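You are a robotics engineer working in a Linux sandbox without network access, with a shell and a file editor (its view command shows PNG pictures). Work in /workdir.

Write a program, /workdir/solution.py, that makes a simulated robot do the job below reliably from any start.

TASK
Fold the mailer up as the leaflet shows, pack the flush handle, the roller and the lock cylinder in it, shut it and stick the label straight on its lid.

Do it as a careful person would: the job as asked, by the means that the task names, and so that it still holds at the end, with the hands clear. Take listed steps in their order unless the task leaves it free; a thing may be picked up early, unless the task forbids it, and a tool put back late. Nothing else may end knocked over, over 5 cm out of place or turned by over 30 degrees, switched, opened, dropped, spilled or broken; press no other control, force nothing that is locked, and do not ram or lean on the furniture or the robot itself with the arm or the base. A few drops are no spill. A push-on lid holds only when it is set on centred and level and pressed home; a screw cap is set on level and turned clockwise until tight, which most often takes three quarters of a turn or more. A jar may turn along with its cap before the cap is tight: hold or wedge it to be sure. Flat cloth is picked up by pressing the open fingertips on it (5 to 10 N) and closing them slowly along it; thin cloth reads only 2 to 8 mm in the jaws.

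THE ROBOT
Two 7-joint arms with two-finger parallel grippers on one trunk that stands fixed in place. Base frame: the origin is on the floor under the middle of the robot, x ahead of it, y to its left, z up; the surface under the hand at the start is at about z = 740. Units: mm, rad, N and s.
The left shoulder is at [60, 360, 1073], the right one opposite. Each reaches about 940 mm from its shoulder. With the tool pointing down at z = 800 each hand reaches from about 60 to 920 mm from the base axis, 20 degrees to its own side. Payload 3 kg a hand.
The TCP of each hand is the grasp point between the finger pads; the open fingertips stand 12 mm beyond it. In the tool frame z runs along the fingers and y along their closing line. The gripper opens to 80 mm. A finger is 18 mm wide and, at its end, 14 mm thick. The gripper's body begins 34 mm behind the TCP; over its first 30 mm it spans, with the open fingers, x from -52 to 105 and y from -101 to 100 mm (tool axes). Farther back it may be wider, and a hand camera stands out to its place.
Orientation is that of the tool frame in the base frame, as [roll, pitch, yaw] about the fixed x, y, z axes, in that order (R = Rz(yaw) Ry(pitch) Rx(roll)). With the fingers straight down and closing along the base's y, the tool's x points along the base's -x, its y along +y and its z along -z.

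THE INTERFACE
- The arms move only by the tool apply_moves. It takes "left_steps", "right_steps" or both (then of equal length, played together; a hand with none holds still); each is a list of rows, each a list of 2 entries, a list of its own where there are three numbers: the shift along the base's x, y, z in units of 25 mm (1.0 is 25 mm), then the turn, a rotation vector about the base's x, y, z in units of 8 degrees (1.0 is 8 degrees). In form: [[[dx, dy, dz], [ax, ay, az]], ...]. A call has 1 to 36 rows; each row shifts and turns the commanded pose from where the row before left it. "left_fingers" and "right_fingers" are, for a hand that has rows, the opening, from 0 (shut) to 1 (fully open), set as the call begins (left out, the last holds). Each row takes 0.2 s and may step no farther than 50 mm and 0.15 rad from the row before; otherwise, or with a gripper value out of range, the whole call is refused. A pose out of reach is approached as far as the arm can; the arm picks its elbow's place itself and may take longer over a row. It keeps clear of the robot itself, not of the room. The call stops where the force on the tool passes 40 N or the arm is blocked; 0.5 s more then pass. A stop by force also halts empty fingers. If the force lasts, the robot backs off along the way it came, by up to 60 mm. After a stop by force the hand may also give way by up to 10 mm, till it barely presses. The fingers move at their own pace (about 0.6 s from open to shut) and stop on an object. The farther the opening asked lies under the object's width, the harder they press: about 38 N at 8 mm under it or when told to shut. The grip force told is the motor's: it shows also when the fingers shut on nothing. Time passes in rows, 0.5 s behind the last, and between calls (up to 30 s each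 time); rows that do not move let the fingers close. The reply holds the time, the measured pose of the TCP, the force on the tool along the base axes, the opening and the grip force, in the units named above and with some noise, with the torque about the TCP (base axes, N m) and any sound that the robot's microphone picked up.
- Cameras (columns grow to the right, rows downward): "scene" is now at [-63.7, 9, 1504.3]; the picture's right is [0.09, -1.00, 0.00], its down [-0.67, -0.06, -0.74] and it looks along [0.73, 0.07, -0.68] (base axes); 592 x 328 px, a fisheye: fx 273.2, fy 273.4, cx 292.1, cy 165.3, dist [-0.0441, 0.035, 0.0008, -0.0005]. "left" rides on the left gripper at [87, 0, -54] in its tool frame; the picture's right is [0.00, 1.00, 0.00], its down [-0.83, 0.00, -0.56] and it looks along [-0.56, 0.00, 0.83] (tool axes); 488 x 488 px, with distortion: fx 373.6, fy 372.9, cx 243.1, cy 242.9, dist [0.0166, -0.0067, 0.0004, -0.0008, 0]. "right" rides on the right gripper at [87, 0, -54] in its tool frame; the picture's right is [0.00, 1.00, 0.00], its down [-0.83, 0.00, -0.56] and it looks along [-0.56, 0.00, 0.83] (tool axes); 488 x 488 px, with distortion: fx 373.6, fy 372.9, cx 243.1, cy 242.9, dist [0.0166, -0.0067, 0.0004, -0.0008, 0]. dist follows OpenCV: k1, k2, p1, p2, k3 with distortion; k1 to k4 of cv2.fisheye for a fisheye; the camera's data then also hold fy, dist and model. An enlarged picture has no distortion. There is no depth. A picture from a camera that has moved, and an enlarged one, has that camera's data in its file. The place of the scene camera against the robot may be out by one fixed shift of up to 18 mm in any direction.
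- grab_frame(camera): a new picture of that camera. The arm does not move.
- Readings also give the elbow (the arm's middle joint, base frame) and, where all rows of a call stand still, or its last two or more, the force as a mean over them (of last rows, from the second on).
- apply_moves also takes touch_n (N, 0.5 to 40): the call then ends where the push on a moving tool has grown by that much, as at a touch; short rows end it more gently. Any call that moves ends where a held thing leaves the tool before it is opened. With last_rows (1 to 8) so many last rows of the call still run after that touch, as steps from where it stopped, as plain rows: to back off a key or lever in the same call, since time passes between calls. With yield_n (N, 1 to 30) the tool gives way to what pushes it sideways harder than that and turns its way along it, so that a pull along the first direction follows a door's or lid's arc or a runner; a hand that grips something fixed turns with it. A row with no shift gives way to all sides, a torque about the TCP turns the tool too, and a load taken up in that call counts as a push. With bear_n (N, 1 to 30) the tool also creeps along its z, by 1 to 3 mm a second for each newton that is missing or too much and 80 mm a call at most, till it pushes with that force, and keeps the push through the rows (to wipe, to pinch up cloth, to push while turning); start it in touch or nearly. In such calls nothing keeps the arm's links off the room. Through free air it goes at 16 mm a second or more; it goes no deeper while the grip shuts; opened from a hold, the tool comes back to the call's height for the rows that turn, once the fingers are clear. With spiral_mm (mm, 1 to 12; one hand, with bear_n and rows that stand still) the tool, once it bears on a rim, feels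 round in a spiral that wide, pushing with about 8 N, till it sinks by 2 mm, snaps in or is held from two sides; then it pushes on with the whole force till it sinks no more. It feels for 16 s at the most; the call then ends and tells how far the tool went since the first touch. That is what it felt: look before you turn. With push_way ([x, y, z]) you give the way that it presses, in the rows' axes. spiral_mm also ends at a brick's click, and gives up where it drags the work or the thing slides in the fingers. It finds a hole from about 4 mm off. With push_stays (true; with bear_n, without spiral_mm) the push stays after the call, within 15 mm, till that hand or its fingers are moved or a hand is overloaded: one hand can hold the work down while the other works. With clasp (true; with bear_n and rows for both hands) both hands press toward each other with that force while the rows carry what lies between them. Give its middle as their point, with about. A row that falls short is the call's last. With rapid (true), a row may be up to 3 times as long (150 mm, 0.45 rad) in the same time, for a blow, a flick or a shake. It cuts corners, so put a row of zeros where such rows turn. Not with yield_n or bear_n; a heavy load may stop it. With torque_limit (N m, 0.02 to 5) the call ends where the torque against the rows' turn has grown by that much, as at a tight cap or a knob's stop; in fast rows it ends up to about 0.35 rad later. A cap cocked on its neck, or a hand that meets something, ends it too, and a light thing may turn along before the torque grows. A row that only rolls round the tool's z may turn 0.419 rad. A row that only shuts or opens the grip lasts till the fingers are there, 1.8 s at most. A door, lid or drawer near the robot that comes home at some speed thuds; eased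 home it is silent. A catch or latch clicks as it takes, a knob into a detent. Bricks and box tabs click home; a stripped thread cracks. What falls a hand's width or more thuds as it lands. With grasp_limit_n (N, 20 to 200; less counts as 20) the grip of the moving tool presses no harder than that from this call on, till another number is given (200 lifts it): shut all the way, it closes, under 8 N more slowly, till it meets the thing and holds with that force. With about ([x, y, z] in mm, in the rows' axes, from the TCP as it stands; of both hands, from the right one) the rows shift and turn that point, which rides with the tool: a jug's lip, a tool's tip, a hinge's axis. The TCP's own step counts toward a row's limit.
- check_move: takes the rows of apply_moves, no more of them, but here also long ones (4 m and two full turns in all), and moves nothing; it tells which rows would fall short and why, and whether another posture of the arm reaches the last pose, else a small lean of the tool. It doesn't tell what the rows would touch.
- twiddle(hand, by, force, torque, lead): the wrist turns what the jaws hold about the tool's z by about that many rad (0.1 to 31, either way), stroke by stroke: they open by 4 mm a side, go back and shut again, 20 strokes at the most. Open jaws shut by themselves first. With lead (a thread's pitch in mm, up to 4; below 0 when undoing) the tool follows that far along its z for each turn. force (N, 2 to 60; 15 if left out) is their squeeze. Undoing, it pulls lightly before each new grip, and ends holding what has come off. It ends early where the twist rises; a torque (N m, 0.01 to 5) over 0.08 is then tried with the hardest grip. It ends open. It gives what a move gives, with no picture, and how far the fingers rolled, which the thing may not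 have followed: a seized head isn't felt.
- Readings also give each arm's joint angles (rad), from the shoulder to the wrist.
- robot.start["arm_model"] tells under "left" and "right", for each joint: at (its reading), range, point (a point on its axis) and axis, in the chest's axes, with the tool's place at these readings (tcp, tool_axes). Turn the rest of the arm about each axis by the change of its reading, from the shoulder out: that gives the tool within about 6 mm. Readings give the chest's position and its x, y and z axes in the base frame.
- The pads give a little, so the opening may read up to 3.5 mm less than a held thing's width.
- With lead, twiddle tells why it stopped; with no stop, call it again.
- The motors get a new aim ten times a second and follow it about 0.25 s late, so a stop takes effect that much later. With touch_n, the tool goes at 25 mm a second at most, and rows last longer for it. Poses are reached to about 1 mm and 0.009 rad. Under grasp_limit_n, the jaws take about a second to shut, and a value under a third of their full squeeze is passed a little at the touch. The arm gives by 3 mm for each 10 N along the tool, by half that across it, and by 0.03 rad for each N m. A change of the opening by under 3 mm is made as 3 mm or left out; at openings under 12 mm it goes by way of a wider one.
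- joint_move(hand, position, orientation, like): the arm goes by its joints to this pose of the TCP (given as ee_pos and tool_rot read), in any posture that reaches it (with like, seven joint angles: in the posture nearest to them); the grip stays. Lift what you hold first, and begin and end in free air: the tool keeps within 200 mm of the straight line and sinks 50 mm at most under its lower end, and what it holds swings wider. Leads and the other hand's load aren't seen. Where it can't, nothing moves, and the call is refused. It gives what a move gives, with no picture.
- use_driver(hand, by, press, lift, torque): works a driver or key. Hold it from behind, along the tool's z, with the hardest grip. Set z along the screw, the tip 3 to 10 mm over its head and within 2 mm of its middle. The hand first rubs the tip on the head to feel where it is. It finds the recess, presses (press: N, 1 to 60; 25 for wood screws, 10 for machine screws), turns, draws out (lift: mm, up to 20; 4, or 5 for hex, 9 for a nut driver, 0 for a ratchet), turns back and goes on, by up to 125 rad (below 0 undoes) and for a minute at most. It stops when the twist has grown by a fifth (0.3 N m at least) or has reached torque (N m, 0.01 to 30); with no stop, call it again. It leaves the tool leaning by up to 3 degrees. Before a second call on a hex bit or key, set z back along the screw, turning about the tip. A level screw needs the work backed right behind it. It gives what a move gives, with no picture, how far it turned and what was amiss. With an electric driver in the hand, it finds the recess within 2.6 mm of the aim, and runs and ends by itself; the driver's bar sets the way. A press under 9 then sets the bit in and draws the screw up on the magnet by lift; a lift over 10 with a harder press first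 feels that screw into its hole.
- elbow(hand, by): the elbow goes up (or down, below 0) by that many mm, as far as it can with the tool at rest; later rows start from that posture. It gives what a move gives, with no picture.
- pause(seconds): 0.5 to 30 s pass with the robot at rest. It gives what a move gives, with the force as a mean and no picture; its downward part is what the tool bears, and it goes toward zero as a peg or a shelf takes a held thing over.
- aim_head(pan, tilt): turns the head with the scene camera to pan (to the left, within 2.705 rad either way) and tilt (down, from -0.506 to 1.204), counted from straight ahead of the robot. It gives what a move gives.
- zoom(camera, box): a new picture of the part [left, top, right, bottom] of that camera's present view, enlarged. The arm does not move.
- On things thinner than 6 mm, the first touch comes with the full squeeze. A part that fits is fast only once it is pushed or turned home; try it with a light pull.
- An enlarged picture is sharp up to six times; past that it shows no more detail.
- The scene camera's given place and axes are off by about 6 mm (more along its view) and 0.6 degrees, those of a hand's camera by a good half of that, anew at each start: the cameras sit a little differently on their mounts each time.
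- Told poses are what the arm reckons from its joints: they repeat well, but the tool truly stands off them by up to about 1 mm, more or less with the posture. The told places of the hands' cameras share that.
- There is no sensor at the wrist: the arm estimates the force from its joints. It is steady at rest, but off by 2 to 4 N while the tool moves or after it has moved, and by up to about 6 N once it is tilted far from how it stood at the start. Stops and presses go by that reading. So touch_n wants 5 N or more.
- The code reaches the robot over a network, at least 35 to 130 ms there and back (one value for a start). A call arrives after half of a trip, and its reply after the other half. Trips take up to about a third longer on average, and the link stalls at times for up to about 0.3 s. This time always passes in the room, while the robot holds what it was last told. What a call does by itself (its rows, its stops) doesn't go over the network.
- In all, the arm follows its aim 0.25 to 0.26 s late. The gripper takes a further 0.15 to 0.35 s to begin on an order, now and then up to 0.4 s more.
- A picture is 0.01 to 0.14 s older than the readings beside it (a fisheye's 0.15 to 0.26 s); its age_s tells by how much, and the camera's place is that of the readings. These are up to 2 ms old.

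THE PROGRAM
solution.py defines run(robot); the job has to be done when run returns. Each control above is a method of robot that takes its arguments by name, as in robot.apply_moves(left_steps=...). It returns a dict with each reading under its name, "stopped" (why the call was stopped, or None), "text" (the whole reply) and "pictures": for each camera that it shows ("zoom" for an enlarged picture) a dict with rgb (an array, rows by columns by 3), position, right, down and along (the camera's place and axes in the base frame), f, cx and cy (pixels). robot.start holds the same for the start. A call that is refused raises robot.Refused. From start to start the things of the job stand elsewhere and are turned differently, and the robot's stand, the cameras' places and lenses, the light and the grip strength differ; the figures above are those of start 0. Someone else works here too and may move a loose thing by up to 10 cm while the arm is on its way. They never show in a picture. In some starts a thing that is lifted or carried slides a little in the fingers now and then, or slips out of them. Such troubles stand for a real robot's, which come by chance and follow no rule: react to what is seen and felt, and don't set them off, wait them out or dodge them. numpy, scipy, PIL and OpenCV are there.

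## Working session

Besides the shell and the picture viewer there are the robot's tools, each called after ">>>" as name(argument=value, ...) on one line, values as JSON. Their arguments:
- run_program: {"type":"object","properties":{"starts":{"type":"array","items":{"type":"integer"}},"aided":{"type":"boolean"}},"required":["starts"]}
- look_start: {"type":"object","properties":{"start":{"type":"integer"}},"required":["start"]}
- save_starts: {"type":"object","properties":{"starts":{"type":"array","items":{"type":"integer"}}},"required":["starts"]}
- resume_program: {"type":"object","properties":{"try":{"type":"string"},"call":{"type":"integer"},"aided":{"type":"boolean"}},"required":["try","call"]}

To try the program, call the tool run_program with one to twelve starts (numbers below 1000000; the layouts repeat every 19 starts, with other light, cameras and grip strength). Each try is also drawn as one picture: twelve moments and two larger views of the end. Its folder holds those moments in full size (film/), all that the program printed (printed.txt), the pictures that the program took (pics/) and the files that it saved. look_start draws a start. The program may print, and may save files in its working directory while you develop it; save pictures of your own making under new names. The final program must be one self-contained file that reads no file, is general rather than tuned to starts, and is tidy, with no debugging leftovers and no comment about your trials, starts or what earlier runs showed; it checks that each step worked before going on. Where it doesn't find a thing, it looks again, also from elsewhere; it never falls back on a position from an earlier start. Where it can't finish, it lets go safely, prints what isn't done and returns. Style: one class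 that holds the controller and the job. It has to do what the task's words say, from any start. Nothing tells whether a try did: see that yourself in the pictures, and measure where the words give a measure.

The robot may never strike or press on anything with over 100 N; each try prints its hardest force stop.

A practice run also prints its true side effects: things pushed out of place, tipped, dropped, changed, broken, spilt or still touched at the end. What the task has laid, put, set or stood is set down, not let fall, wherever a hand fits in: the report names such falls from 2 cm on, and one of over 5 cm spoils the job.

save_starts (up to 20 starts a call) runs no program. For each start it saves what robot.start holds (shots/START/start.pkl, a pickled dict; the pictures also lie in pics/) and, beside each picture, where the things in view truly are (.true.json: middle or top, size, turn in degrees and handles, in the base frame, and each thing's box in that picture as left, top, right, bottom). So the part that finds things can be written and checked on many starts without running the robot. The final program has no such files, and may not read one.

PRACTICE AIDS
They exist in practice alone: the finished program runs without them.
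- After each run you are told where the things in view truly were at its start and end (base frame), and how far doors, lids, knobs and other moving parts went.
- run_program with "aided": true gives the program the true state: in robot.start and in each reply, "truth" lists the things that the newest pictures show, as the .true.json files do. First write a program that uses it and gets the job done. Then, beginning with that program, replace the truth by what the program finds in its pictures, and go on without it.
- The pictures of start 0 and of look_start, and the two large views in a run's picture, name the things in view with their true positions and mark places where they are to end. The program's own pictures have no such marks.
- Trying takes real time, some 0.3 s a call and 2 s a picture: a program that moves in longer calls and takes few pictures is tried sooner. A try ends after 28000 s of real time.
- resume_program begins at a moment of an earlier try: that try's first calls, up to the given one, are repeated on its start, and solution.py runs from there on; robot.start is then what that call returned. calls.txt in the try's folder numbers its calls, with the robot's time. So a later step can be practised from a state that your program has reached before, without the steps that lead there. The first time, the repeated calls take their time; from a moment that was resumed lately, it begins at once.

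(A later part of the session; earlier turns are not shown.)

```bash
cd /workdir && wc -l src/*.py && cat src/a_geom.py src/b_ctl.py
```

```text
   300 src/a_geom.py
   271 src/b_ctl.py
   274 src/c_see.py
   150 src/d_things.py
   372 src/e_open.py
   284 src/f_fold.py
   323 src/g_finish.py
   177 src/z_dev.py
  2151 total
"""Fold a roll-end mailer with two arms, pack it, shut it and label it.

Lengths are in mm and angles in degrees. A pose is a pair (position, rotation) of a
hand's TCP. Unless said otherwise it is given in the mailer's frame: the origin lies on
the table under the middle of the mailer's base, x runs to its right, y toward its lid.
"""
import itertools
import re
from contextlib import suppress
from functools import partial

import cv2
import numpy as np
from scipy.optimize import minimize
from scipy.spatial.transform import Rotation

TABLE = 740.0
CARD = 3.0
WRIST = 207.0
HANDS = ('left', 'right')
SIDE = {'left': -1, 'right': 1}
OTHER = {'left': 'right', 'right': 'left'}


def vec(*values):
    return np.array(values, float)


def sin(angle):
    return np.sin(np.radians(angle))


def cos(angle):
    return np.cos(np.radians(angle))


def wrap(angle, period=360):
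    return (angle + period / 2) % period - period / 2


def turn(axis, angle):
    return Rotation.from_euler(axis, angle, degrees=True)


def axes(z, x):
    """The rotation whose z axis is z and whose x axis lies nearest to x."""
    z = np.array(z, float) / np.linalg.norm(z)
    x = np.array(x, float) - z * np.dot(x, z)
    x /= np.linalg.norm(x)
    return Rotation.from_matrix(np.stack([x, np.cross(z, x), z], 1))


def at(point, rot, spot=(0, 0, 12)):
    """The pose that brings a spot of the tool (its fingertips, if not given) to a point."""
    return np.array(point, float) - rot.apply(np.array(spot, float)), rot


def about(pose, centre, rot):
    centre = np.array(centre, float)
    return centre + rot.apply(pose[0] - centre), rot * pose[1]


def shifted(pose, dx=0.0, dy=0.0, dz=0.0):
    return pose[0] + vec(dx, dy, dz), pose[1]


def back(pose, distance):
    """The pose drawn back along the fingers."""
    return pose[0] - pose[1].apply([0, 0, distance]), pose[1]


def stride(start, end, step, spin):
    """How many steps of at most step mm and spin rad lead from one pose to another."""
    return int(np.ceil(max(1, np.linalg.norm(end[0] - start[0]) / step,
                           (end[1] * start[1].inv()).magnitude() / spin)))


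def between(start, end, count):
    """Evenly spaced poses after one pose, up to another."""
    twist = (end[1] * start[1].inv()).as_rotvec()
    return [(start[0] + (end[0] - start[0]) * share, Rotation.from_rotvec(twist * share) * start[1])
            for share in np.arange(1, count + 1) / count]


def listed(path):
    return path if isinstance(path, list) else [path]


def apart(place, other):
    """How far, at most, the mailer's corners are from where they would be at another place."""
    return np.linalg.norm(place[:2] - other[:2]) + 2 * abs(wrap(place[2] - other[2]))


def corners(low, high):
    return np.array(list(itertools.product(*zip(low, high))), float)


def lattice(low, high, spacing=25):
    """Points that cover a rectangle on the table."""
    xs, ys = (np.linspace(a, b, int((b - a) / spacing) + 2) for a, b in zip(low, high))
    return np.array([(x, y, 0) for x in xs for y in ys])


def mirrored(half):
    return half + [(-x, y) for x, y in reversed(half)]


def blank_panels():
    """name: (parent, a point of its crease, the axis that folds it up, its flat outline)"""
    panels = {
        'base': (None, None, None, mirrored([(108.3, -56.5), (108.3, 56.5)])),
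        'front': ('base', (0, -56.5), (-1, 0), mirrored([(104.8, -115.5), (104.8, -56.5)])),
        'back': ('base', (0, 56.5), (1, 0), mirrored([(104.8, 56.5), (104.8, 115.5)])),
        'lid': ('back', (0, 115.5), (1, 0), mirrored([(97, 115.5), (97, 225)])),
        'tuck': ('lid', (0, 225), (1, 0),
                 mirrored([(91.5, 225), (91, 256), (88, 267), (80, 274.5), (69, 277)])),
    }
    ear = [(104.8, 58.5), (156, 60), (156, 97), (131, 111), (104.8, 113.5)]
    sides = {
        'back ear': ('back', 104.8, ear),
        'front ear': ('front', 104.8, [(x, -y) for x, y in ear]),
        'outer': ('base', 108.3, [(108.3, -57.5), (167.3, -57.5), (167.3, 57.5), (108.3, 57.5)]),
        'top': ('outer', 167.3, [(167.3, -54), (174.2, -54), (174.2, 54), (167.3, 54)]),
        'inner': ('top', 174.2, [(174.2, -53.5), (230.5, -51.5), (230.5, 51.5), (174.2, 53.5)]),
        'wing': ('lid', 97, [(97, 117), (107, 120.5), (120.5, 130), (136, 147.5), (146, 165),
                             (146, 201.5), (97, 216)]),
    }
    for hand, s in SIDE.items():
        for name, (parent, crease, outline) in sides.items():
            parent = parent if parent in panels else f'{hand} {parent}'
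            panels[f'{hand} {name}'] = (parent, (s * crease, 0), (0, -s),
                                        [(s * x, y) for x, y in outline])
    return panels


def rim_of(panels, spacing=5.0):
    """Points along the rims of all panels: each one's panel, place, and way outward."""
    names, points, outs = [], [], []
    for name, (_, _, _, outline) in panels.items():
        outline = np.array(outline, float)
        for start, end in zip(outline, np.roll(outline, -1, 0)):
            length = np.linalg.norm(end - start)
            out = (end - start)[::-1] * (1, -1) / length
            count = max(1, int(length / spacing))
            names += [name] * count
            points += [start + (end - start) * (i + 0.5) / count for i in range(count)]
            outs += [out * np.sign(out @ (start - outline.mean(0)))] * count
    return np.array(names), np.array(points), np.array(outs)


def inside(outline, points, margin=0.0):
    """Whether points lie within a convex outline, by a margin."""
    outline = np.array(outline, float)
    inward = (np.roll(outline, -1, 0) - outline)[:, ::-1] * (1, -1)
    inward /= np.linalg.norm(inward, axis=1, keepdims=True)
    inward *= np.sign(inward[0] @ (outline.mean(0) - outline[0]))
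    return (points @ inward.T - (outline * inward).sum(1)).min(1) > margin


PANELS = blank_panels()
CREASES = [name for name in PANELS if name != 'base']
RIM_PANELS, RIM_POINTS, RIM_OUTS = rim_of(PANELS)
RIM_INDEX = np.array([list(PANELS).index(name) for name in RIM_PANELS])
CUT = ~np.any([inside(panel[3], RIM_POINTS + 0.5 * RIM_OUTS) for panel in PANELS.values()], 0)
BLANK = np.array([(x, y, 0) for panel in PANELS.values() for x, y in panel[3]])


def hinged(frame, crease, axis, angle):
    """A frame (rotation matrix, shift) turned about a level line through a point of its own."""
    cross = np.array([[0, 0, axis[1]], [0, 0, -axis[0]], [-axis[1], axis[0], 0]], float)
    rot, crease = np.eye(3) + sin(angle) * cross + (1 - cos(angle)) * cross @ cross, vec(*crease, 0)
    return frame[0] @ rot, frame[1] + frame[0] @ (crease - rot @ crease)


def panel_frames(state):
    """The frames that take each flat panel to its place in the base frame.

    The lid's weight can tilt the base up about the back wall's crease, so that wall's
    angle counts from the table.
    """
    c, s = cos(state['yaw']), sin(state['yaw'])
    level = np.array([[c, -s, 0], [s, c, 0], [0, 0, 1]]), vec(state['x'], state['y'], TABLE + CARD / 2)
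    frames = {'base': hinged(level, *PANELS['back'][1:3], -state['tilt'])}
    for name in CREASES:
        parent, crease, axis, _ = PANELS[name]
        frames[name] = hinged(level if name == 'back' else frames[parent], crease, axis, state[name])
    return frames


def panel_points(frames, name, points, face=0):
    """Points of a flat panel in the base frame; face is 1 inside, -1 outside, 0 between."""
    rot, shift = frames[name]
    return np.array(points, float) @ rot[:, :2].T + shift + rot[:, 2] * face * CARD / 2


def rim_points(frames, face=0, offsets=0.0):
    """All points of the panels' rims in the base frame, maybe offset within their panels."""
    rots, shifts = (np.array(values)[RIM_INDEX] for values in zip(*(frames[name] for name in PANELS)))
    flat = np.column_stack([RIM_POINTS + offsets, np.broadcast_to(face * CARD / 2, len(RIM_POINTS))])
    return np.einsum('nij,nj->ni', rots, flat) + shifts


def hand_boxes(opening):
    """Boxes (low corner, high corner) in the tool frame that hold a hand, fingers first."""
    boxes = []
    for s in (-1, 1):
        for thick, z0, z1 in ((14, -7, 12), (24, -34, -7)):
            y0, y1 = sorted((s * opening / 2, s * (opening / 2 + thick)))
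            boxes.append(((-10, y0, z0), (10, y1, z1)))
    return boxes + [((-22, -101, -66), (22, 101, -34)), ((-32, -101, -100), (32, 101, -48)),
                    ((-52, -18, -86), (-28, 18, -42)), ((28, -15, -85), (112, 15, -42)),
                    ((-50, -50, -230), (50, 50, -100))]


def project(camera, points):
    """Pixel and depth of points of the base frame."""
    local = (np.asarray(points, float) - camera['position']) @ camera['axes']
    depth = local[..., 2]
    a, b = (local[..., i] / np.maximum(depth, 1e-3) for i in (0, 1))
    square = a * a + b * b
    if camera.get('model') == 'fisheye':
        radius = np.sqrt(square) + 1e-12
        angle = np.arctan(radius)
        gain = angle * np.polyval([*camera['dist'][::-1], 1], angle ** 2) / radius
        a, b = a * gain, b * gain
    elif camera.get('dist') is not None:
        k1, k2, p1, p2, k3 = camera['dist']
        gain = np.polyval([k3, k2, k1, 1], np.minimum(square, 1.5))
        a, b = (a * gain + 2 * p1 * a * b + p2 * (square + 2 * a * a),
                b * gain + 2 * p2 * a * b + p1 * (square + 2 * b * b))
    return np.stack([camera['f'] * a + camera['cx'],
                     camera.get('fy', camera['f']) * b + camera['cy']], -1), depth


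def homography(view):
    """The matrix that takes a direction to its pixel in a picture without distortion."""
    return np.array([[view['f'], 0, view['cx']], [0, view['f'], view['cy']], [0, 0, 1]]) @ view['axes'].T


def sample(image, pixels, outside=0.0):
    """An image's values at an array (rows, columns, 2) of pixels."""
    pixels = np.clip(pixels, -1e4, 1e4).astype(np.float32)
    return cv2.remap(image, pixels[..., 0], pixels[..., 1], cv2.INTER_LINEAR,
                     borderValue=(outside,) * 4)


def fill(mask, pixels, convex=False):
    """Paint a polygon, or the hull of some pixels, into a mask."""
    pixels = np.round(np.clip(pixels, -1e4, 1e4) * 16).astype(np.int32)
    cv2.fillPoly(mask, [cv2.convexHull(pixels) if convex else pixels], 1, shift=4)


def chroma(rgb, blur=0.8):
    """Redness and yellowness, which shadows hardly change, and the log of the brightness."""
    log = np.log(cv2.GaussianBlur(rgb.astype(np.float32), (0, 0), blur) + 4)
    return np.stack([log[..., 0] - log[..., 1], log[..., 1] - log[..., 2], log[..., 1]], -1)


BALL = np.array([v / np.linalg.norm(v) for v in itertools.product((-1, 0, 1), repeat=3) if any(v)])
CARD_TINT = vec(0.12, 0.125)
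CELL = 4.0
MAP = np.stack(np.meshgrid(np.arange(120, 960, CELL), np.arange(-760, 560, CELL), indexing='ij'), -1)
ACROSS = axes([0, 0, -1], [0, -1, 0])
ALONG = {hand: axes([0, 0, -1], [s, 0, 0]) for hand, s in SIDE.items()}
NEUTRAL = axes([0, 0, -1], [-1, 0, 0])
# joint angles of a parked arm: with the elbow up, out by 55, 75 and 35 degrees, in by 15 and 25
POSTURES = (vec(0, -0.2, 0, 2.6, 0, 0.8, 0), vec(-1.86, 0.95, 1.82, 2.52, -1.01, 1.2, 0.63),
            vec(-1.76, 1.28, 1.81, 2.5, -1.21, 1.48, 0.75), vec(-2.01, 0.63, 1.91, 2.56, -0.74, 0.97, 0.45),
            vec(2.24, 0.35, -2.33, 2.59, 0.34, 0.83, -0.35), vec(1.99, 0.48, -2.08, 2.57, 0.54, 0.89, -0.5))
ITEMS = {'flush handle': (110, 32, 17), 'roller': (82, 23, 17), 'lock cylinder': (60, 32, 14)}
# width in the jaws, whether it is taken by its length, how far from its middle
GRIPS = {'flush handle': (32, False, 20), 'roller': (23, False, 0), 'lock cylinder': (60, True, 0)}
# in the tray: the fingertips' place, the hand's turn, how far the jaws part, a last shift
BERTHS = {'flush handle': ((-53, 8, 25.5), turn('x', 12) * ALONG['left'], 6.4, 0),
          'roller': ((60, 0, 19), ACROSS, 11, 9),
          'lock cylinder': ((-20, -28, 19), ACROSS, 8, 0)}
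# a flap's length, where along it it is pushed, how far it is bent, the jaws' opening,
# how far the hand tilts at the end and how far it leans from the start
FLAPS = {'inner': (55.8, 0, 172, 20, 0, 0), 'back ear': (51.2, 76, 143, 40, 15, 22)}
CAMERA_PLACE, CAMERA_VIEW = vec(87, 0, -54), vec(-0.56, 0, 0.83)
HAND_HULL = np.concatenate([corners(*box) for box in hand_boxes(80)])
HAND_POINTS = np.concatenate([lattice((-32, -101), (32, 101)), lattice((-52, -18), (112, 18))])
BLANK_POINTS = np.array([(x, y, 0) for x, y in RIM_POINTS[::4]] + list(BLANK))
WORK_LANES = lattice((-305, -60), (305, 148))
SQUEEZE_LANES = np.concatenate([lattice((-365, -34), (365, 34)), lattice((-282, -112), (282, 128))])
PIVOT = vec(0, 40, 0)
FRONT_CREASE, BACK_CREASE, LID_CREASE = vec(0, -56.5, 1.5), vec(0, 56.5, 1.5), vec(0, 56.5, 60.5)
LABEL = (76, 90)
LABEL_HEIGHT = 75.0
# ways to hold the label: how far the hand is swung round to the right, and its camera's side
HOLDS = ((0, 1), (20, 1), (0, -1), (25, -1), (45, -1))


def item_extent(name):
    """Half the length and width that an item may take up, the roller's wheels included."""
    return vec(49, 20) if name == 'roller' else vec(*ITEMS[name][:2]) / 2


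class Trouble(Exception):
    """A step did not go as it should."""
class MailerJob:
    """The controller and the job."""

    def __init__(self, robot):
        self.robot = robot
        self.reading = robot.start
        self.arms = robot.start['arm_model']
        self.chest = vec(*robot.start['chest position'])
        self.aim = {hand: self.measured(hand) for hand in HANDS}
        self.state = {'x': 480.0, 'y': -50.0, 'yaw': -90.0, 'tilt': 0.0, **dict.fromkeys(CREASES, 0.0),
                      **{(camera, i): 0.0 for camera in ('scene', *HANDS) for i in range(6)}}
        self.table_tint = {}
        self.table_light = {}
        self.items = {}
        self.overview = self.backdrop = self.label = self.work = self.off_way = None
        self.taken = None  # where the item in the left hand was picked up
        self.hold = None  # how the label lies in the right hand
        self.locked, self.fetched = set(), set()
        self.clicks = 0
        self.work_in(0, 0, -90)

    # ---- frames and readings

    def work_in(self, x, y, yaw):
        """Give poses in the frame of a thing that stands at this place on the table."""
        self.origin, self.heading = vec(x, y, TABLE), turn('z', yaw)

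    def work_on_mailer(self):
        self.work_in(*self.mailer_place())

    def mailer_place(self):
        return vec(self.state['x'], self.state['y'], self.state['yaw'])

    def to_base(self, pose):
        return self.origin + self.heading.apply(pose[0]), self.heading * pose[1]

    def to_work(self, pose):
        return self.heading.inv().apply(pose[0] - self.origin), self.heading.inv() * pose[1]

    def seen_from(self, place, pose):
        """Bring a pose from the frame of a thing at some place into the frame of the work."""
        return self.to_work((self.placed(pose[0], place), turn('z', place[2]) * pose[1]))

    def measured(self, hand):
        return (np.array(self.reading[hand + '_ee_pos'], float),
                Rotation.from_euler('xyz', self.reading[hand + '_tool_rot']))

    def now(self, hand):
        return self.to_work(self.aim[hand])

    def joints(self, hand):
        return vec(*self.reading[hand + '_joint angles'])

    def opening(self, hand):
        return self.reading[hand + '_opening']

    def grips(self, hand):
        return self.reading[hand + '_finger_force'] > 5 and self.opening(hand) > 0.8

    def take(self, reading):
        self.reading = reading
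        self.clicks += sum(line.count('click') for line in reading['text'].splitlines() if 'heard' in line)

    def settle(self, *hands):
        """Take a hand's aim from where it is, after a stop or so that no error adds up."""
        for hand in hands:
            self.aim[hand] = self.measured(hand)

    # ---- the arms' postures

    def arm_pose(self, hand, joints):
        """For some joint angles: the TCP's place and axes, its rates by joint, and the joints' places."""
        arm = self.arms[hand]
        rot, shift, points, ways = np.eye(3), np.zeros(3), [], []
        for point, axis, angle in zip(arm['point'], arm['axis'], joints - arm['at']):
            points.append(rot @ point + shift)
            ways.append(rot @ axis)
            swing = cv2.Rodrigues(ways[-1] * angle)[0]
            rot, shift = swing @ rot, swing @ (shift - points[-1]) + points[-1]
        tcp = rot @ arm['tcp'] + shift
        rates = np.hstack([np.cross(ways, tcp - points) / 300, ways]).T
        return tcp + self.chest, rot @ np.transpose(arm['tool_axes']), rates, points + self.chest

    def follow(self, hand, joints, poses):
        """Lead an arm's model through poses of the base frame by the least motion of its joints.

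        Returns the last joint angles and the arm's ease, which is under 1 if it comes near a
        joint's end, a singular posture, itself or the trunk.
        """
        low, high = np.transpose(self.arms[hand]['range'])
        ease = 1.0
        for position, rot in poses:
            for tries_left in range(4, -1, -1):
                tcp, tool, rates, points = self.arm_pose(hand, joints)
                error = np.r_[(position - tcp) / 300, cv2.Rodrigues(rot.as_matrix() @ tool.T)[0].ravel()]
                if error @ error < 1e-4 or not tries_left:
                    break
                joints = joints + rates.T @ np.linalg.solve(rates @ rates.T + 1e-3 * np.eye(6), error)
            fold = high[3] - 0.22 * min(np.sin(joints[4]), 0) ** 2 - joints[3]
            ease = min(ease, min(*(joints - low), *(high - joints), fold) / 0.12,
                       np.linalg.svd(rates, compute_uv=False)[-1] / 0.3, (-SIDE[hand] * points[3, 1] - 40) / 120)
        return joints, ease

    def eases(self, hand, path, posture=None):
        """An arm's least ease up to each pose of a path: as it stands, or once parked in a posture."""
        last, joints = self.now(hand), self.joints(hand)
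        if posture is not None:
            last, joints = self.parking(hand), self.parked_joints(hand, posture)
        eases = []
        for pose in self.route(hand, last, path[0]) + path[1:]:
            joints, ease = self.follow(hand, joints, map(self.to_base, between(last, pose, stride(last, pose, 70, 0.25))))
            last, eases = pose, eases + [ease]
        return np.minimum.accumulate(eases)[-len(path):]

    def ease(self, hand, path, posture=None):
        return self.eases(hand, path, posture)[-1]

    def postures(self, hand, path):
        """Pairs of ease and posture (None for the present one) for a path, the best first."""
        ranks = [(self.ease(hand, path) + 0.05, None)]
        ranks += [(self.ease(hand, path, posture), posture) for posture in POSTURES]
        return sorted(ranks, key=lambda rank: -rank[0])

    def best_ease(self, hand, path, enough=0.6):
        best = -np.inf
        for posture in (None, *POSTURES):
            if best < enough:
                best = max(best, self.ease(hand, path, posture))
        return min(best, enough)

    def parking(self, hand):
        """A pose at the mailer's side, where a hand hides nothing."""
        out = max(400 - SIDE[hand] * self.state['y'], 400)
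        return self.to_work((vec(480, -SIDE[hand] * out, TABLE + 240), NEUTRAL))

    def parked_joints(self, hand, posture):
        start = self.arm_pose(hand, posture)[0], NEUTRAL
        return self.follow(hand, posture, between(start, self.to_base(self.parking(hand)), 5))[0]

    def park_in(self, hand, posture):
        """From free air, take an arm by its joints to its parking place."""
        position, rot = self.to_base(self.parking(hand))
        try:
            self.take(self.robot.joint_move(hand=hand, position=position.tolist(),
                                            orientation=rot.as_euler('xyz').tolist(),
                                            like=self.parked_joints(hand, posture).tolist()))
        except self.robot.Refused:
            pass
        self.settle(hand)

    # ---- moving

    def spread(self, paths, step, spin):
        """Both hands' paths in the base frame, equally long and cut into short steps."""
        paths = {hand: [self.to_base(pose) for pose in listed(path)] for hand, path in paths.items()}
        last, poses = dict(self.aim), {hand: [] for hand in HANDS}
        for i in range(max(map(len, paths.values()), default=1)):
            goal = {**last, **{hand: path[min(i, len(path) - 1)] for hand, path in paths.items()}}
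            count = max(stride(last[hand], goal[hand], step, spin) for hand in HANDS)
            for hand in HANDS:
                poses[hand] += between(last[hand], goal[hand], count)
            last = goal
        return poses

    def rows(self, poses):
        """The rows that lead both hands from their aims through poses of the base frame."""
        return {hand + '_steps': [[((after[0] - before[0]) / 25).tolist(),
                                   ((after[1] * before[1].inv()).as_rotvec(degrees=True) / 8).tolist()]
                                  for before, after in zip([self.aim[hand], *path], path)]
                for hand, path in poses.items()}

    def move(self, paths=None, jaws=None, step=45, spin=0.14, wait=0, strict=True, loose=False, **options):
        """Lead hands along paths (hand: a pose or a list of poses) with these jaw openings.

        wait adds still rows at the end. A move that is stopped or falls short raises
        Trouble, or returns False if it is not strict. In a loose move, card is meant to
        slide in the fingers, and that does not end it.
        """
        poses = self.spread(paths or {}, step, spin)
        fingers = {hand + '_fingers': width / 80 for hand, width in (jaws or {}).items()}
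        for hand in HANDS:
            poses[hand] += poses[hand][-1:] * wait
        while poses['left']:
            part, done = {hand: poses[hand][:36] for hand in HANDS}, 36
            self.take(self.robot.apply_moves(**self.rows(part), **fingers, **options))
            self.aim = {hand: part[hand][-1] for hand in HANDS}
            slip = re.search(r'row (\d+).*left the tool', self.reading['stopped'] or '')
            lag = max(np.linalg.norm(self.measured(hand)[0] - self.aim[hand][0]) for hand in HANDS)
            if slip and loose:
                self.settle(*HANDS)
                done = max(int(slip[1]) - 1, 1)
            elif self.reading['stopped'] or lag > 16 or 'out of reach' in self.reading['text']:
                self.settle(*HANDS)
                if strict:
                    raise Trouble(self.reading['stopped'] or 'a hand fell short of its way')
                return False
            poses, fingers = {hand: poses[hand][done:] for hand in HANDS}, {}
        return True

    def can_reach(self, paths):
        """Whether the robot itself finds no fault with going to and along some paths."""
        paths = {hand: self.route(hand, self.now(hand), path[0]) + path[:0:-(len(path) // 16 + 1)][::-1]
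                 for hand, path in paths.items()}
        reply = self.robot.check_move(**self.rows(self.spread(paths, 1e4, 1.5)))
        return not any(reply.get(hand + ' hand would fall short') for hand in HANDS)

    def route(self, hand, start, goal, height=None):
        """Up, across with all of the hand over a height, and down; the wrist never winds up."""
        if height is None:
            height = max(self.mailer_points()[:, 2].max() - TABLE, LABEL_HEIGHT) + 25
            height += 80 * (self.hold is not None)
        ends = [self.to_base(start), self.to_base(goal)]
        rolls, leans, middle = [], [], 70 * SIDE[hand]
        for _, rot in ends:
            _, _, z, w = (rot * NEUTRAL.inv()).as_quat()
            rolls.append(middle + wrap(2 * np.degrees(np.arctan2(z, w)) - middle))
            leans.append((rot * NEUTRAL.inv() * turn('z', -rolls[-1])).as_rotvec())
        poses = []
        for share in np.linspace(0, 1, 5):
            position, roll, lean = (a + (b - a) * share for a, b in ([p for p, _ in ends], rolls, leans))
            rot = Rotation.from_rotvec(lean) * turn('z', roll) * NEUTRAL
            lack = TABLE + height - (position + rot.apply(HAND_HULL))[:, 2].min()
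            poses.append(self.to_work(self.uncramped(shifted((position, rot), dz=max(lack, 0)))))
        return poses + [goal]

    def from_shoulder(self, hand, pose):
        """The way from a shoulder to the wrist, for a pose of the base frame."""
        return back(pose, WRIST)[0] - self.chest - self.arms[hand]['point'][0]

    def uncramped(self, pose):
        """A pose of the base frame, moved outward if its wrist is too near a shoulder."""
        way = min((self.from_shoulder(hand, pose) for hand in HANDS), key=np.linalg.norm)
        level = np.linalg.norm(way[:2])
        lack = max(np.sqrt(max(340 ** 2 - way[2] ** 2, 0)) - level, 0)
        return shifted(pose, *(way[:2] * lack / level))

    def suit(self, hand, path):
        """Give an arm a posture in which it follows a path with ease; returns whether it can."""
        if self.ease(hand, path) > 0.95 and self.can_reach({hand: path}):
            return True
        first, *others = [posture for _, posture in self.postures(hand, path)]
        for posture in (first, *others[:2], first):
            if posture is not None:
                self.park(hand)
                self.park_in(hand, posture)
            if self.can_reach({hand: path}):
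                return True
        return False

    def travel(self, paths, jaws=None):
        """Take hands through free air to the first poses of their paths."""
        for hand, path in paths.items():
            self.suit(hand, listed(path))
        self.move({hand: self.route(hand, self.now(hand), listed(path)[0]) for hand, path in paths.items()}, jaws)
        self.settle(*paths)

    def parked(self, hand):
        return stride(self.now(hand), self.parking(hand), 40, 0.1) == 1

    def park(self, *hands):
        routes = {hand: self.route(hand, self.now(hand), self.parking(hand)) for hand in hands if not self.parked(hand)}
        if routes and not self.move(routes, strict=False):
            for hand in routes:
                if self.reading['stopped'] or self.now(hand)[0][2] < 110:
                    raise Trouble('a hand cannot get clear')
                self.park_in(hand, POSTURES[0])
        self.settle(*routes)

    def let_go(self, hand, opening=30, distance=70):
        self.move(jaws={hand: opening}, wait=2, loose=True)
        self.move({hand: back(self.now(hand), distance)}, step=20, loose=True)
```

```bash
cd /workdir && cat src/e_open.py
```

```text
    # ---- taking stock

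    def view_from(self, hand, target, rot, distance):
        """A picture by a hand's camera that looks at a point from a distance."""
        self.travel({hand: at(target, rot, CAMERA_PLACE + distance * CAMERA_VIEW)})
        return self.picture(hand)

    def survey(self):
        """Find the flat blank, and measure on it how the three cameras sit on their mounts."""
        mounts = {(hand, i): 3.5 if i < 3 else 0.35 for hand in HANDS for i in range(6)}
        head = {('scene', i): 20 if i < 3 else 0.8 for i in range(6)}
        place = {'x': 10, 'y': 10, 'yaw': 4}
        self.state.update(dict.fromkeys([*mounts, *head], 0.0))
        self.take(self.robot.aim_head(pan=-0.1, tilt=0.95))
        self.park(*HANDS)
        self.overview = self.picture('scene')
        self.learn_tint(self.overview)
        found = self.search_mailer(self.overview, range(0, 360, 5))
        views = []
        for hand in HANDS:
            for roll in (-55, 55):
                self.work_in(*self.placed([0, 50, 0], self.mailer_place())[:2], -90)
                views.append(self.view_from(hand, (0, 0, 0), turn('z', roll * SIDE[hand]) * turn('x', -20) * ACROSS, 420))
                if roll < 0:
                    self.learn_tint(views[-1])
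                    found = self.search_mailer(views[-1], self.state['yaw'] + (vec(-4, 0, 4) if found else np.arange(0, 360, 5)))
            self.park(hand)
        self.fit(views, {**place, **mounts}, (14, 8, 4, 2))
        true = dict(self.state)
        views.append(self.mailer_picture(70))
        self.search_mailer(views[-1], [true['yaw']])
        shift = vec(true['x'] - self.state['x'], true['y'] - self.state['y'], 0) @ views[-1]['axes']
        self.state = {**true, **{('scene', i): shift[i] for i in range(3)}}
        self.fit(views[-1:], head, (14, 8, 4))
        self.fit(views, {**place, **mounts, **head}, (3, 2, 2))
        if min(self.fit([view], {'x': 0.1}, (3,)) for view in views) < 0.6:
            raise Trouble('the pictures do not agree on the blank')
        self.learn_backdrop(self.table_picture())

    def look(self, changed=(), more=()):
        """Measure where the mailer is and how it is folded, with more pictures if there are any."""
        before = dict(self.state)
        if self.measure([self.mailer_picture(), *more], changed) < 0.62:
            self.search_mailer(self.mailer_picture(160), before['yaw'] + np.arange(-45, 46, 3))
            self.state.update({name: before[name] for name in CREASES})
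            if self.measure([self.mailer_picture(), *more], changed) < 0.45:
                self.state = before
                raise Trouble('the mailer does not look as it should')
        self.work_on_mailer()

    def unmoved(self):
        """Whether the mailer is where it was, as far as a new picture shows it."""
        before, place = dict(self.state), self.mailer_place()
        view = self.mailer_picture()
        pixels = project(self.corrected(view), rim_points(panel_frames(self.state)))[0]
        if sample(np.uint8(view['hidden']), pixels[None]).mean() > 0.8:
            return True
        share = self.fit([view], {'x': 5, 'y': 5, 'yaw': 2}, (10, 5, 3))
        drift = apart(self.mailer_place(), place)
        self.state = before
        return share > 0.55 and drift < 5

    def approach(self, paths, jaws=None):
        """Travel to the mailer; unless another hand holds it, see that it is still there."""
        self.travel(paths, jaws)
        if all(hand in paths or self.parked(hand) for hand in HANDS) and not self.unmoved():
            place = self.mailer_place()
            self.park(*paths)
            self.look()
            if apart(self.mailer_place(), place) > 15:
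                raise Trouble('the mailer has been moved')
            self.travel(paths)

    def table_picture(self):
        return self.picture('scene', corners((220, -620, TABLE), (840, 440, TABLE)))

    def seek(self, name, find, hand):
        """Look for a thing with the head's camera, then with a hand's from several places."""
        self.park(*HANDS)
        place = find(self.table_picture())
        for x, y in ((450, 320), (680, 320), (500, 0)):
            if place is None:
                point, rot = self.to_work((vec(x, -SIDE[hand] * y, TABLE), turn('y', 20) * NEUTRAL))
                place = find(self.view_from(hand, point, rot, 420))
                self.park(hand)
        if place is None:
            raise Trouble(f'the {name} is not in sight')
        return place

    def seek_label(self):
        self.label = self.seek('label', partial(self.find_label, height=LABEL_HEIGHT), 'right')

    def seek_item(self, name):
        self.items[name] = self.seek(name, partial(self.find_item, name=name, likely=self.open_ground()), 'left')

    def find_things(self):
        """Find the label and the items, and map the free part of the table."""
        self.seek_label()
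        self.overview = self.picture('scene')
        self.map_table(self.overview)
        for name in ITEMS:
            self.seek_item(name)
        self.map_table(self.overview)

    def open_ground(self):
        """The spots in the left arm's reach where an item may lie: on the free table or in its small gaps."""
        feeder = np.zeros(MAP.shape[:2], np.uint8)
        self.paint(feeder, self.placed(corners((-70, -55, 0), (70, 110, 0)), self.label))
        in_reach = np.linalg.norm(MAP - self.arms['left']['point'][0][:2], axis=-1) < 810
        return (self.room > -22) & (MAP[..., 0] > self.edge) & in_reach & (feeder == 0)

    # ---- making room

    def make_room(self):
        """Clear the blank's way, and turn it so that its lid points away from the robot."""
        self.find_things()
        way, self.work = self.plan_places()
        self.clear_way(way, self.work)
        self.slide_blank(way)
        if apart(self.mailer_place(), way[-1]) > 20:
            raise Trouble('the blank did not get to its place')

    def hand_room(self, pose):
        """How far a hand that works low down keeps from the things that must stay."""
        position, rot = pose
        return self.least(self.head_room, position + rot.apply(HAND_POINTS))

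    def best_place(self, places, needs, cost):
        """Of places for the mailer, a cheap one that leaves room for it and the hands."""
        def worth(place):
            room = min(self.least(self.room, self.placed(BLANK_POINTS, place)),
                       self.least(self.head_room, self.placed(needs, place)))
            return 20 * min(room, 10) - cost(place)
        return max(places, key=worth)

    def plan_places(self):
        """Choose where the first fold is made, where the rest, and the blank's way there."""
        start = self.mailer_place()
        front = self.edge + 84
        places = [vec(x, y, -90) for x in np.arange(front, max(front, 475) + 1, 10) for y in range(-200, 141, 10)]
        work = self.best_place(places, WORK_LANES, lambda p: abs(p[0] - 458) + 0.5 * abs(p[1] + 18))
        places = [vec(max(work[0] + dx, front), y, yaw) for dx in (-40, 0, 40) for y in range(-160, 171, 10)
                  for yaw in range(-120, -59, 10)]
        if abs(wrap(start[2] + 90)) < 30 and start[0] > work[0] - 45:
            places.append(start)
        stage = self.best_place(places, SQUEEZE_LANES, lambda p: 0.5 * (
            np.linalg.norm(p[:2] - work[:2]) + 3 * abs(p[2] + 90) + 120 * (p is not start)))
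        if stage is start:
            return [start], work
        first, last = (vec(*self.placed(PIVOT, place)[:2], place[2]) for place in (start, stage))
        last[2] = first[2] + wrap(last[2] - first[2])
        vias = [first[:2] + (dx, dy) for dx in range(-120, 121, 20) for dy in range(-120, 161, 20)]
        ways = [[first, last]] + [[first, vec(*via, first[2]), vec(*via, last[2]), last]
                                  for via in vias if via[0] > self.edge + 130]

        def worth(way):
            room = np.array([self.least(self.room, self.placed(BLANK_POINTS, p)) for p in self.along(way)])
            length = np.linalg.norm(np.diff(way, axis=0)[:, :2], axis=1).sum()
            return 20 * min(room.min(), room[0], 14) + 20 * np.minimum(room, 14).mean() - 0.3 * length

        return self.along(max(ways, key=worth)), work

    def along(self, way):
        """The places of the blank as its pivot goes through some places, in short steps."""
        steps = [way[0]]
        for start, end in zip(way, way[1:]):
            count = int(np.ceil(max(np.linalg.norm((end - start)[:2]) / 20, abs(end[2] - start[2]) / 5)))
            steps += list(np.linspace(start, end, count + 1)[1:])
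        return [vec(*self.placed(-PIVOT, step)[:2], step[2]) for step in steps]

    def grasps(self, name, place, lean=0):
        """The two ways to take an item at a place, in the base frame, the easier for the wrist first."""
        _, lengthwise, offset = GRIPS[name]
        poses = []
        for half in (0, 180):
            camera = turn('z', place[2] + half + 90 * lengthwise).apply([1, 0, 0])
            poses.append(at(vec(*place[:2], TABLE + 5 + lean / 18) + offset * camera,
                            axes(sin(lean) * camera - (0, 0, cos(lean)), camera)))
        return sorted(poses, key=lambda pose: pose[1].apply([1, 0, 0]) @ vec(1, -1, 0))

    def grasp_room(self, name, pose):
        """How far the hand that takes an item keeps from the other things."""
        half = min(GRIPS[name][0] + 16, 80) / 2
        fingers = pose[0] + pose[1].apply([(x, s * y, 0) for x in (-10, 0, 10)
                                          for y in (half, half + 8, half + 16) for s in (-1, 1)])
        gaps = [self.hand_room(pose)]
        for other, place in self.items.items():
            if other != name:
                local = turn('z', -place[2]).apply(fingers - (*place[:2], 0))[:, :2]
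                gaps.append((np.abs(local) - item_extent(other)).max(1).min())
        return min(gaps)

    def item_room(self, field, name, place):
        x, y = item_extent(name)
        return self.least(field, self.placed([(u, v, 0) for u in (-x, 0, x) for v in (-y, y)], place))

    def cramped(self, name):
        """Whether an item lies too near the shoulder for an upright hand."""
        return all(np.linalg.norm(self.from_shoulder('left', pose)) < 325 for pose in self.grasps(name, self.items[name]))

    def keep_free(self, *areas):
        """Map how far each spot is from some areas, each the hull of points at a place."""
        taken = np.zeros(MAP.shape[:2], np.uint8)
        for points, place in areas:
            self.paint(taken, self.placed(points, place))
        self.off_way = CELL * cv2.distanceTransform(1 - taken, cv2.DIST_L2, 5)

    def clear_way(self, way, work):
        """Move aside the items that lie where the blank or the hands will pass."""
        carry = np.linspace(way[-1], vec(*work[:2], way[-1][2] + wrap(work[2] - way[-1][2])), 6)
        lanes = ((-300, -45), (300, 30)), ((-215, 0), (215, 190)), ((-150, -215), (150, 0))
        self.keep_free(*((BLANK, place) for place in (*way, *carry)), (lattice((-295, -25), (295, 25)), way[-1]),
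                       *((lattice(*lane), work) for lane in lanes))

        def handiness(name):
            room = max(self.grasp_room(name, pose) for pose in self.grasps(name, self.items[name]))
            return min(room, 10) + 0.01 * self.items[name][0]

        for _ in range(2 * len(ITEMS)):
            blocking = [name for name, place in self.items.items() if self.item_room(self.off_way, name, place) < 10]
            if not blocking:
                return
            self.set_aside(max(blocking, key=handiness))
        raise Trouble('items are still in the way of the blank')

    def spare_place(self, name, lean):
        """A place for an item that is out of the way and easy to take it from."""
        def spine(item, place):
            return self.placed([(u * item_extent(item)[0], 0, 0) for u in (-1, 0, 1)], place)

        def worth(place):
            off_way = self.item_room(self.off_way, name, place)
            if min(off_way, self.item_room(self.room, name, place) + 6) < 14:
                return -np.inf
            poses = [self.grasps(name, place, angle)[0] for angle in (0, lean)]
            stretches = [np.linalg.norm(self.from_shoulder('left', pose)) for pose in poses]
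            gap = np.linalg.norm(spine(name, place)[:, None] - others, axis=-1).min()
            return (8 * min(self.grasp_room(name, poses[0]), 12) + 8 * min(gap, 75) + 3 * min(off_way, 30)
                    - 5 * max(390 - min(stretches), max(stretches) - 670, 0)
                    - 0.2 * np.linalg.norm(place[:2] - self.items[name][:2]))

        others = np.concatenate([spine(*item) for item in self.items.items() if item[0] != name])
        return max((vec(x, y, yaw) for x in np.arange(self.edge + 40, 800, 20)
                    for y in np.arange(self.work[1], 460, 15) for yaw in range(0, 180, 30)), key=worth)

    def locate(self, name):
        """Find an item anew with the left hand's camera; returns how far off it was."""
        before = self.items[name]
        near = np.interp(np.linalg.norm(MAP - before[:2], axis=-1), (0, 125, 135), (1, 0.8, 0))
        place = self.find_item(self.picture('left'), name, near * self.open_ground())
        if place is None:
            self.seek_item(name)
            return np.inf
        self.items[name] = place
        return max(np.linalg.norm((place - before)[:2]), abs(wrap((place - before)[2], 180)))

    def pick(self, name, onward, lean=0):
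        """Take an item off the table with the left hand, which then is to go on along a path."""
        width = GRIPS[name][0]
        opening = min(width + 16, 80)

        def path(pose):
            return [back(pose, 100), pose, *onward(pose)]

        def nearest():
            return min(map(self.to_work, self.grasps(name, self.items[name], lean)),
                       key=lambda pose: (pose[1] * self.now('left')[1].inv()).magnitude())

        for _ in range(6):
            grasp = max(self.grasps(name, self.items[name], lean), key=lambda pose: (
                min(self.grasp_room(name, pose), 2) + 10 * self.best_ease('left', path(self.to_work(pose)))))
            self.travel({'left': path(self.to_work(grasp))}, {'left': opening})
            if self.locate(name) > 15:
                continue
            self.move({'left': back(nearest(), 40)})
            if self.locate(name) > 10:
                continue
            pose = nearest()
            self.move({'left': back(pose, 20)}, step=20)
            if self.move({'left': pose}, step=8, strict=False):
                self.move(jaws={'left': 0}, wait=3)
                if width - 3 < self.opening('left') < width + 3 + 16 * (name == 'roller'):
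                    self.taken = pose
                    return self.carry([shifted(pose, dz=30)], 15)
            self.let_go('left', opening, 60)
        raise Trouble(f'the {name} could not be taken')

    def carry(self, path, step=25):
        self.move({'left': path}, step=step, spin=0.1)
        if self.opening('left') < 10:
            raise Trouble('the item slipped out of the fingers')

    def set_down(self, pose):
        """Lower the item in hand until it is there or touches something."""
        self.move({'left': pose}, step=8, strict=False, touch_n=12)
        if self.now('left')[0][2] > pose[0][2] + 22:
            raise Trouble('something is in the way of the item')
        self.taken = None

    def set_aside(self, name):
        lean = 35 * self.cramped(name)
        place = self.spare_place(name, lean)
        goal = self.to_work(self.grasps(name, place, lean)[0])

        def onward(pose):
            return self.route('left', shifted(pose, dz=30), shifted(goal, dz=30), 28)

        self.pick(name, onward, lean)
        self.carry(onward(self.taken))
        self.set_down(shifted(goal, dz=1))
        self.items[name] = place
        self.let_go('left', min(self.opening('left') + 16, 80), 95)
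        self.locate(name)

    def cage_pose(self, place, corner, roll, gap=0.0, dz=1.2):
        """Shut fingertips in a corner between an ear and a side flap of the blank at a place."""
        half = np.abs(turn('z', roll).as_matrix()[:2, :2]) @ (14, 9) - 1.5 * abs(sin(2 * roll))
        point = (corner[0] * (156 + half[0] + gap), corner[1] * (57.5 + half[1] + gap), dz)
        return self.seen_from(place, at(point, turn('z', roll) * ACROSS))

    def cages(self, way):
        """Ways to hold the blank by two opposite corners and how far each takes it, the best first."""
        options = []
        for corner in itertools.product((-1, 1), repeat=2):
            line = np.degrees(np.arctan2(70 * corner[1], 168 * corner[0]))
            places = list(itertools.takewhile(lambda place: abs(wrap(place[2] + line - 90)) < 73, way))
            grips, eases = {}, {}
            for hand, own in zip(HANDS, (corner, (-corner[0], -corner[1]))):
                grips[hand] = [(own, roll) for roll in range(0, 360, 45)]
                eases[hand] = np.zeros((len(grips[hand]), len(places)))
                for row, grip in zip(eases[hand], grips[hand]):
                    path = list(itertools.takewhile(lambda pose: self.hand_room(self.to_base(pose)) > 4,
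                                                    (self.cage_pose(place, *grip) for place in places)))
                    if len(path) > 1:
                        row[:len(path)] = np.max([self.eases(hand, path, posture) for posture in POSTURES[:3]], 0)
                        row -= 0.15 * abs(sin(2 * grip[1]))
            for last in range(1, len(places)):
                ease = min(*(eases[hand][:, last].max() for hand in HANDS), 0.85)
                if ease > 0.25 and (last % 3 == 0 or last == len(places) - 1):
                    options.append((last / (len(way) - 1) + 0.3 * (last == len(way) - 1) + 2 * ease, last,
                                    {hand: grips[hand][eases[hand][:, last].argmax()] for hand in HANDS}))
        return [option[1:] for option in sorted(options, key=lambda option: -option[0])]

    def slide_blank(self, way):
        """Slide the flat blank along its way, caught between the fingertips of both hands."""
        def poses(places, gap, dz=1.2):
            return {hand: [self.cage_pose(place, *grips[hand], gap, dz) for place in places] for hand in HANDS}

        self.park(*HANDS)
        self.look()
        while len(way) > 1:
            if apart(self.mailer_place(), way[0]) > 25:
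                raise Trouble('the blank is off its way')
            way = [self.mailer_place(), *way[1:]]
            for last, grips in self.cages(way)[:8]:
                paths = {hand: poses(way[:1], 6, 60)[hand] + poses(way[:last + 1], 0)[hand] for hand in HANDS}
                if all(self.suit(*pair) for pair in paths.items()) and self.can_reach(paths):
                    break
            else:
                raise Trouble('the hands cannot get round the blank')
            self.approach(paths, dict.fromkeys(HANDS, 0))
            self.move(poses([self.mailer_place()], 6, 10), step=20)
            self.move(poses([self.mailer_place()], 6), step=4)
            self.move(poses([self.mailer_place()], 2), step=4)
            self.move(poses(way[1:last + 1], 2), step=10, spin=0.06, wait=1)
            way = way[last:]
            self.move(poses(way[:1], 7), step=4)
            self.move(poses(way[:1], 7, 60), step=20)
            self.state.update(x=way[0][0], y=way[0][1], yaw=wrap(way[0][2]))
            self.park(*HANDS)
            self.look()
```

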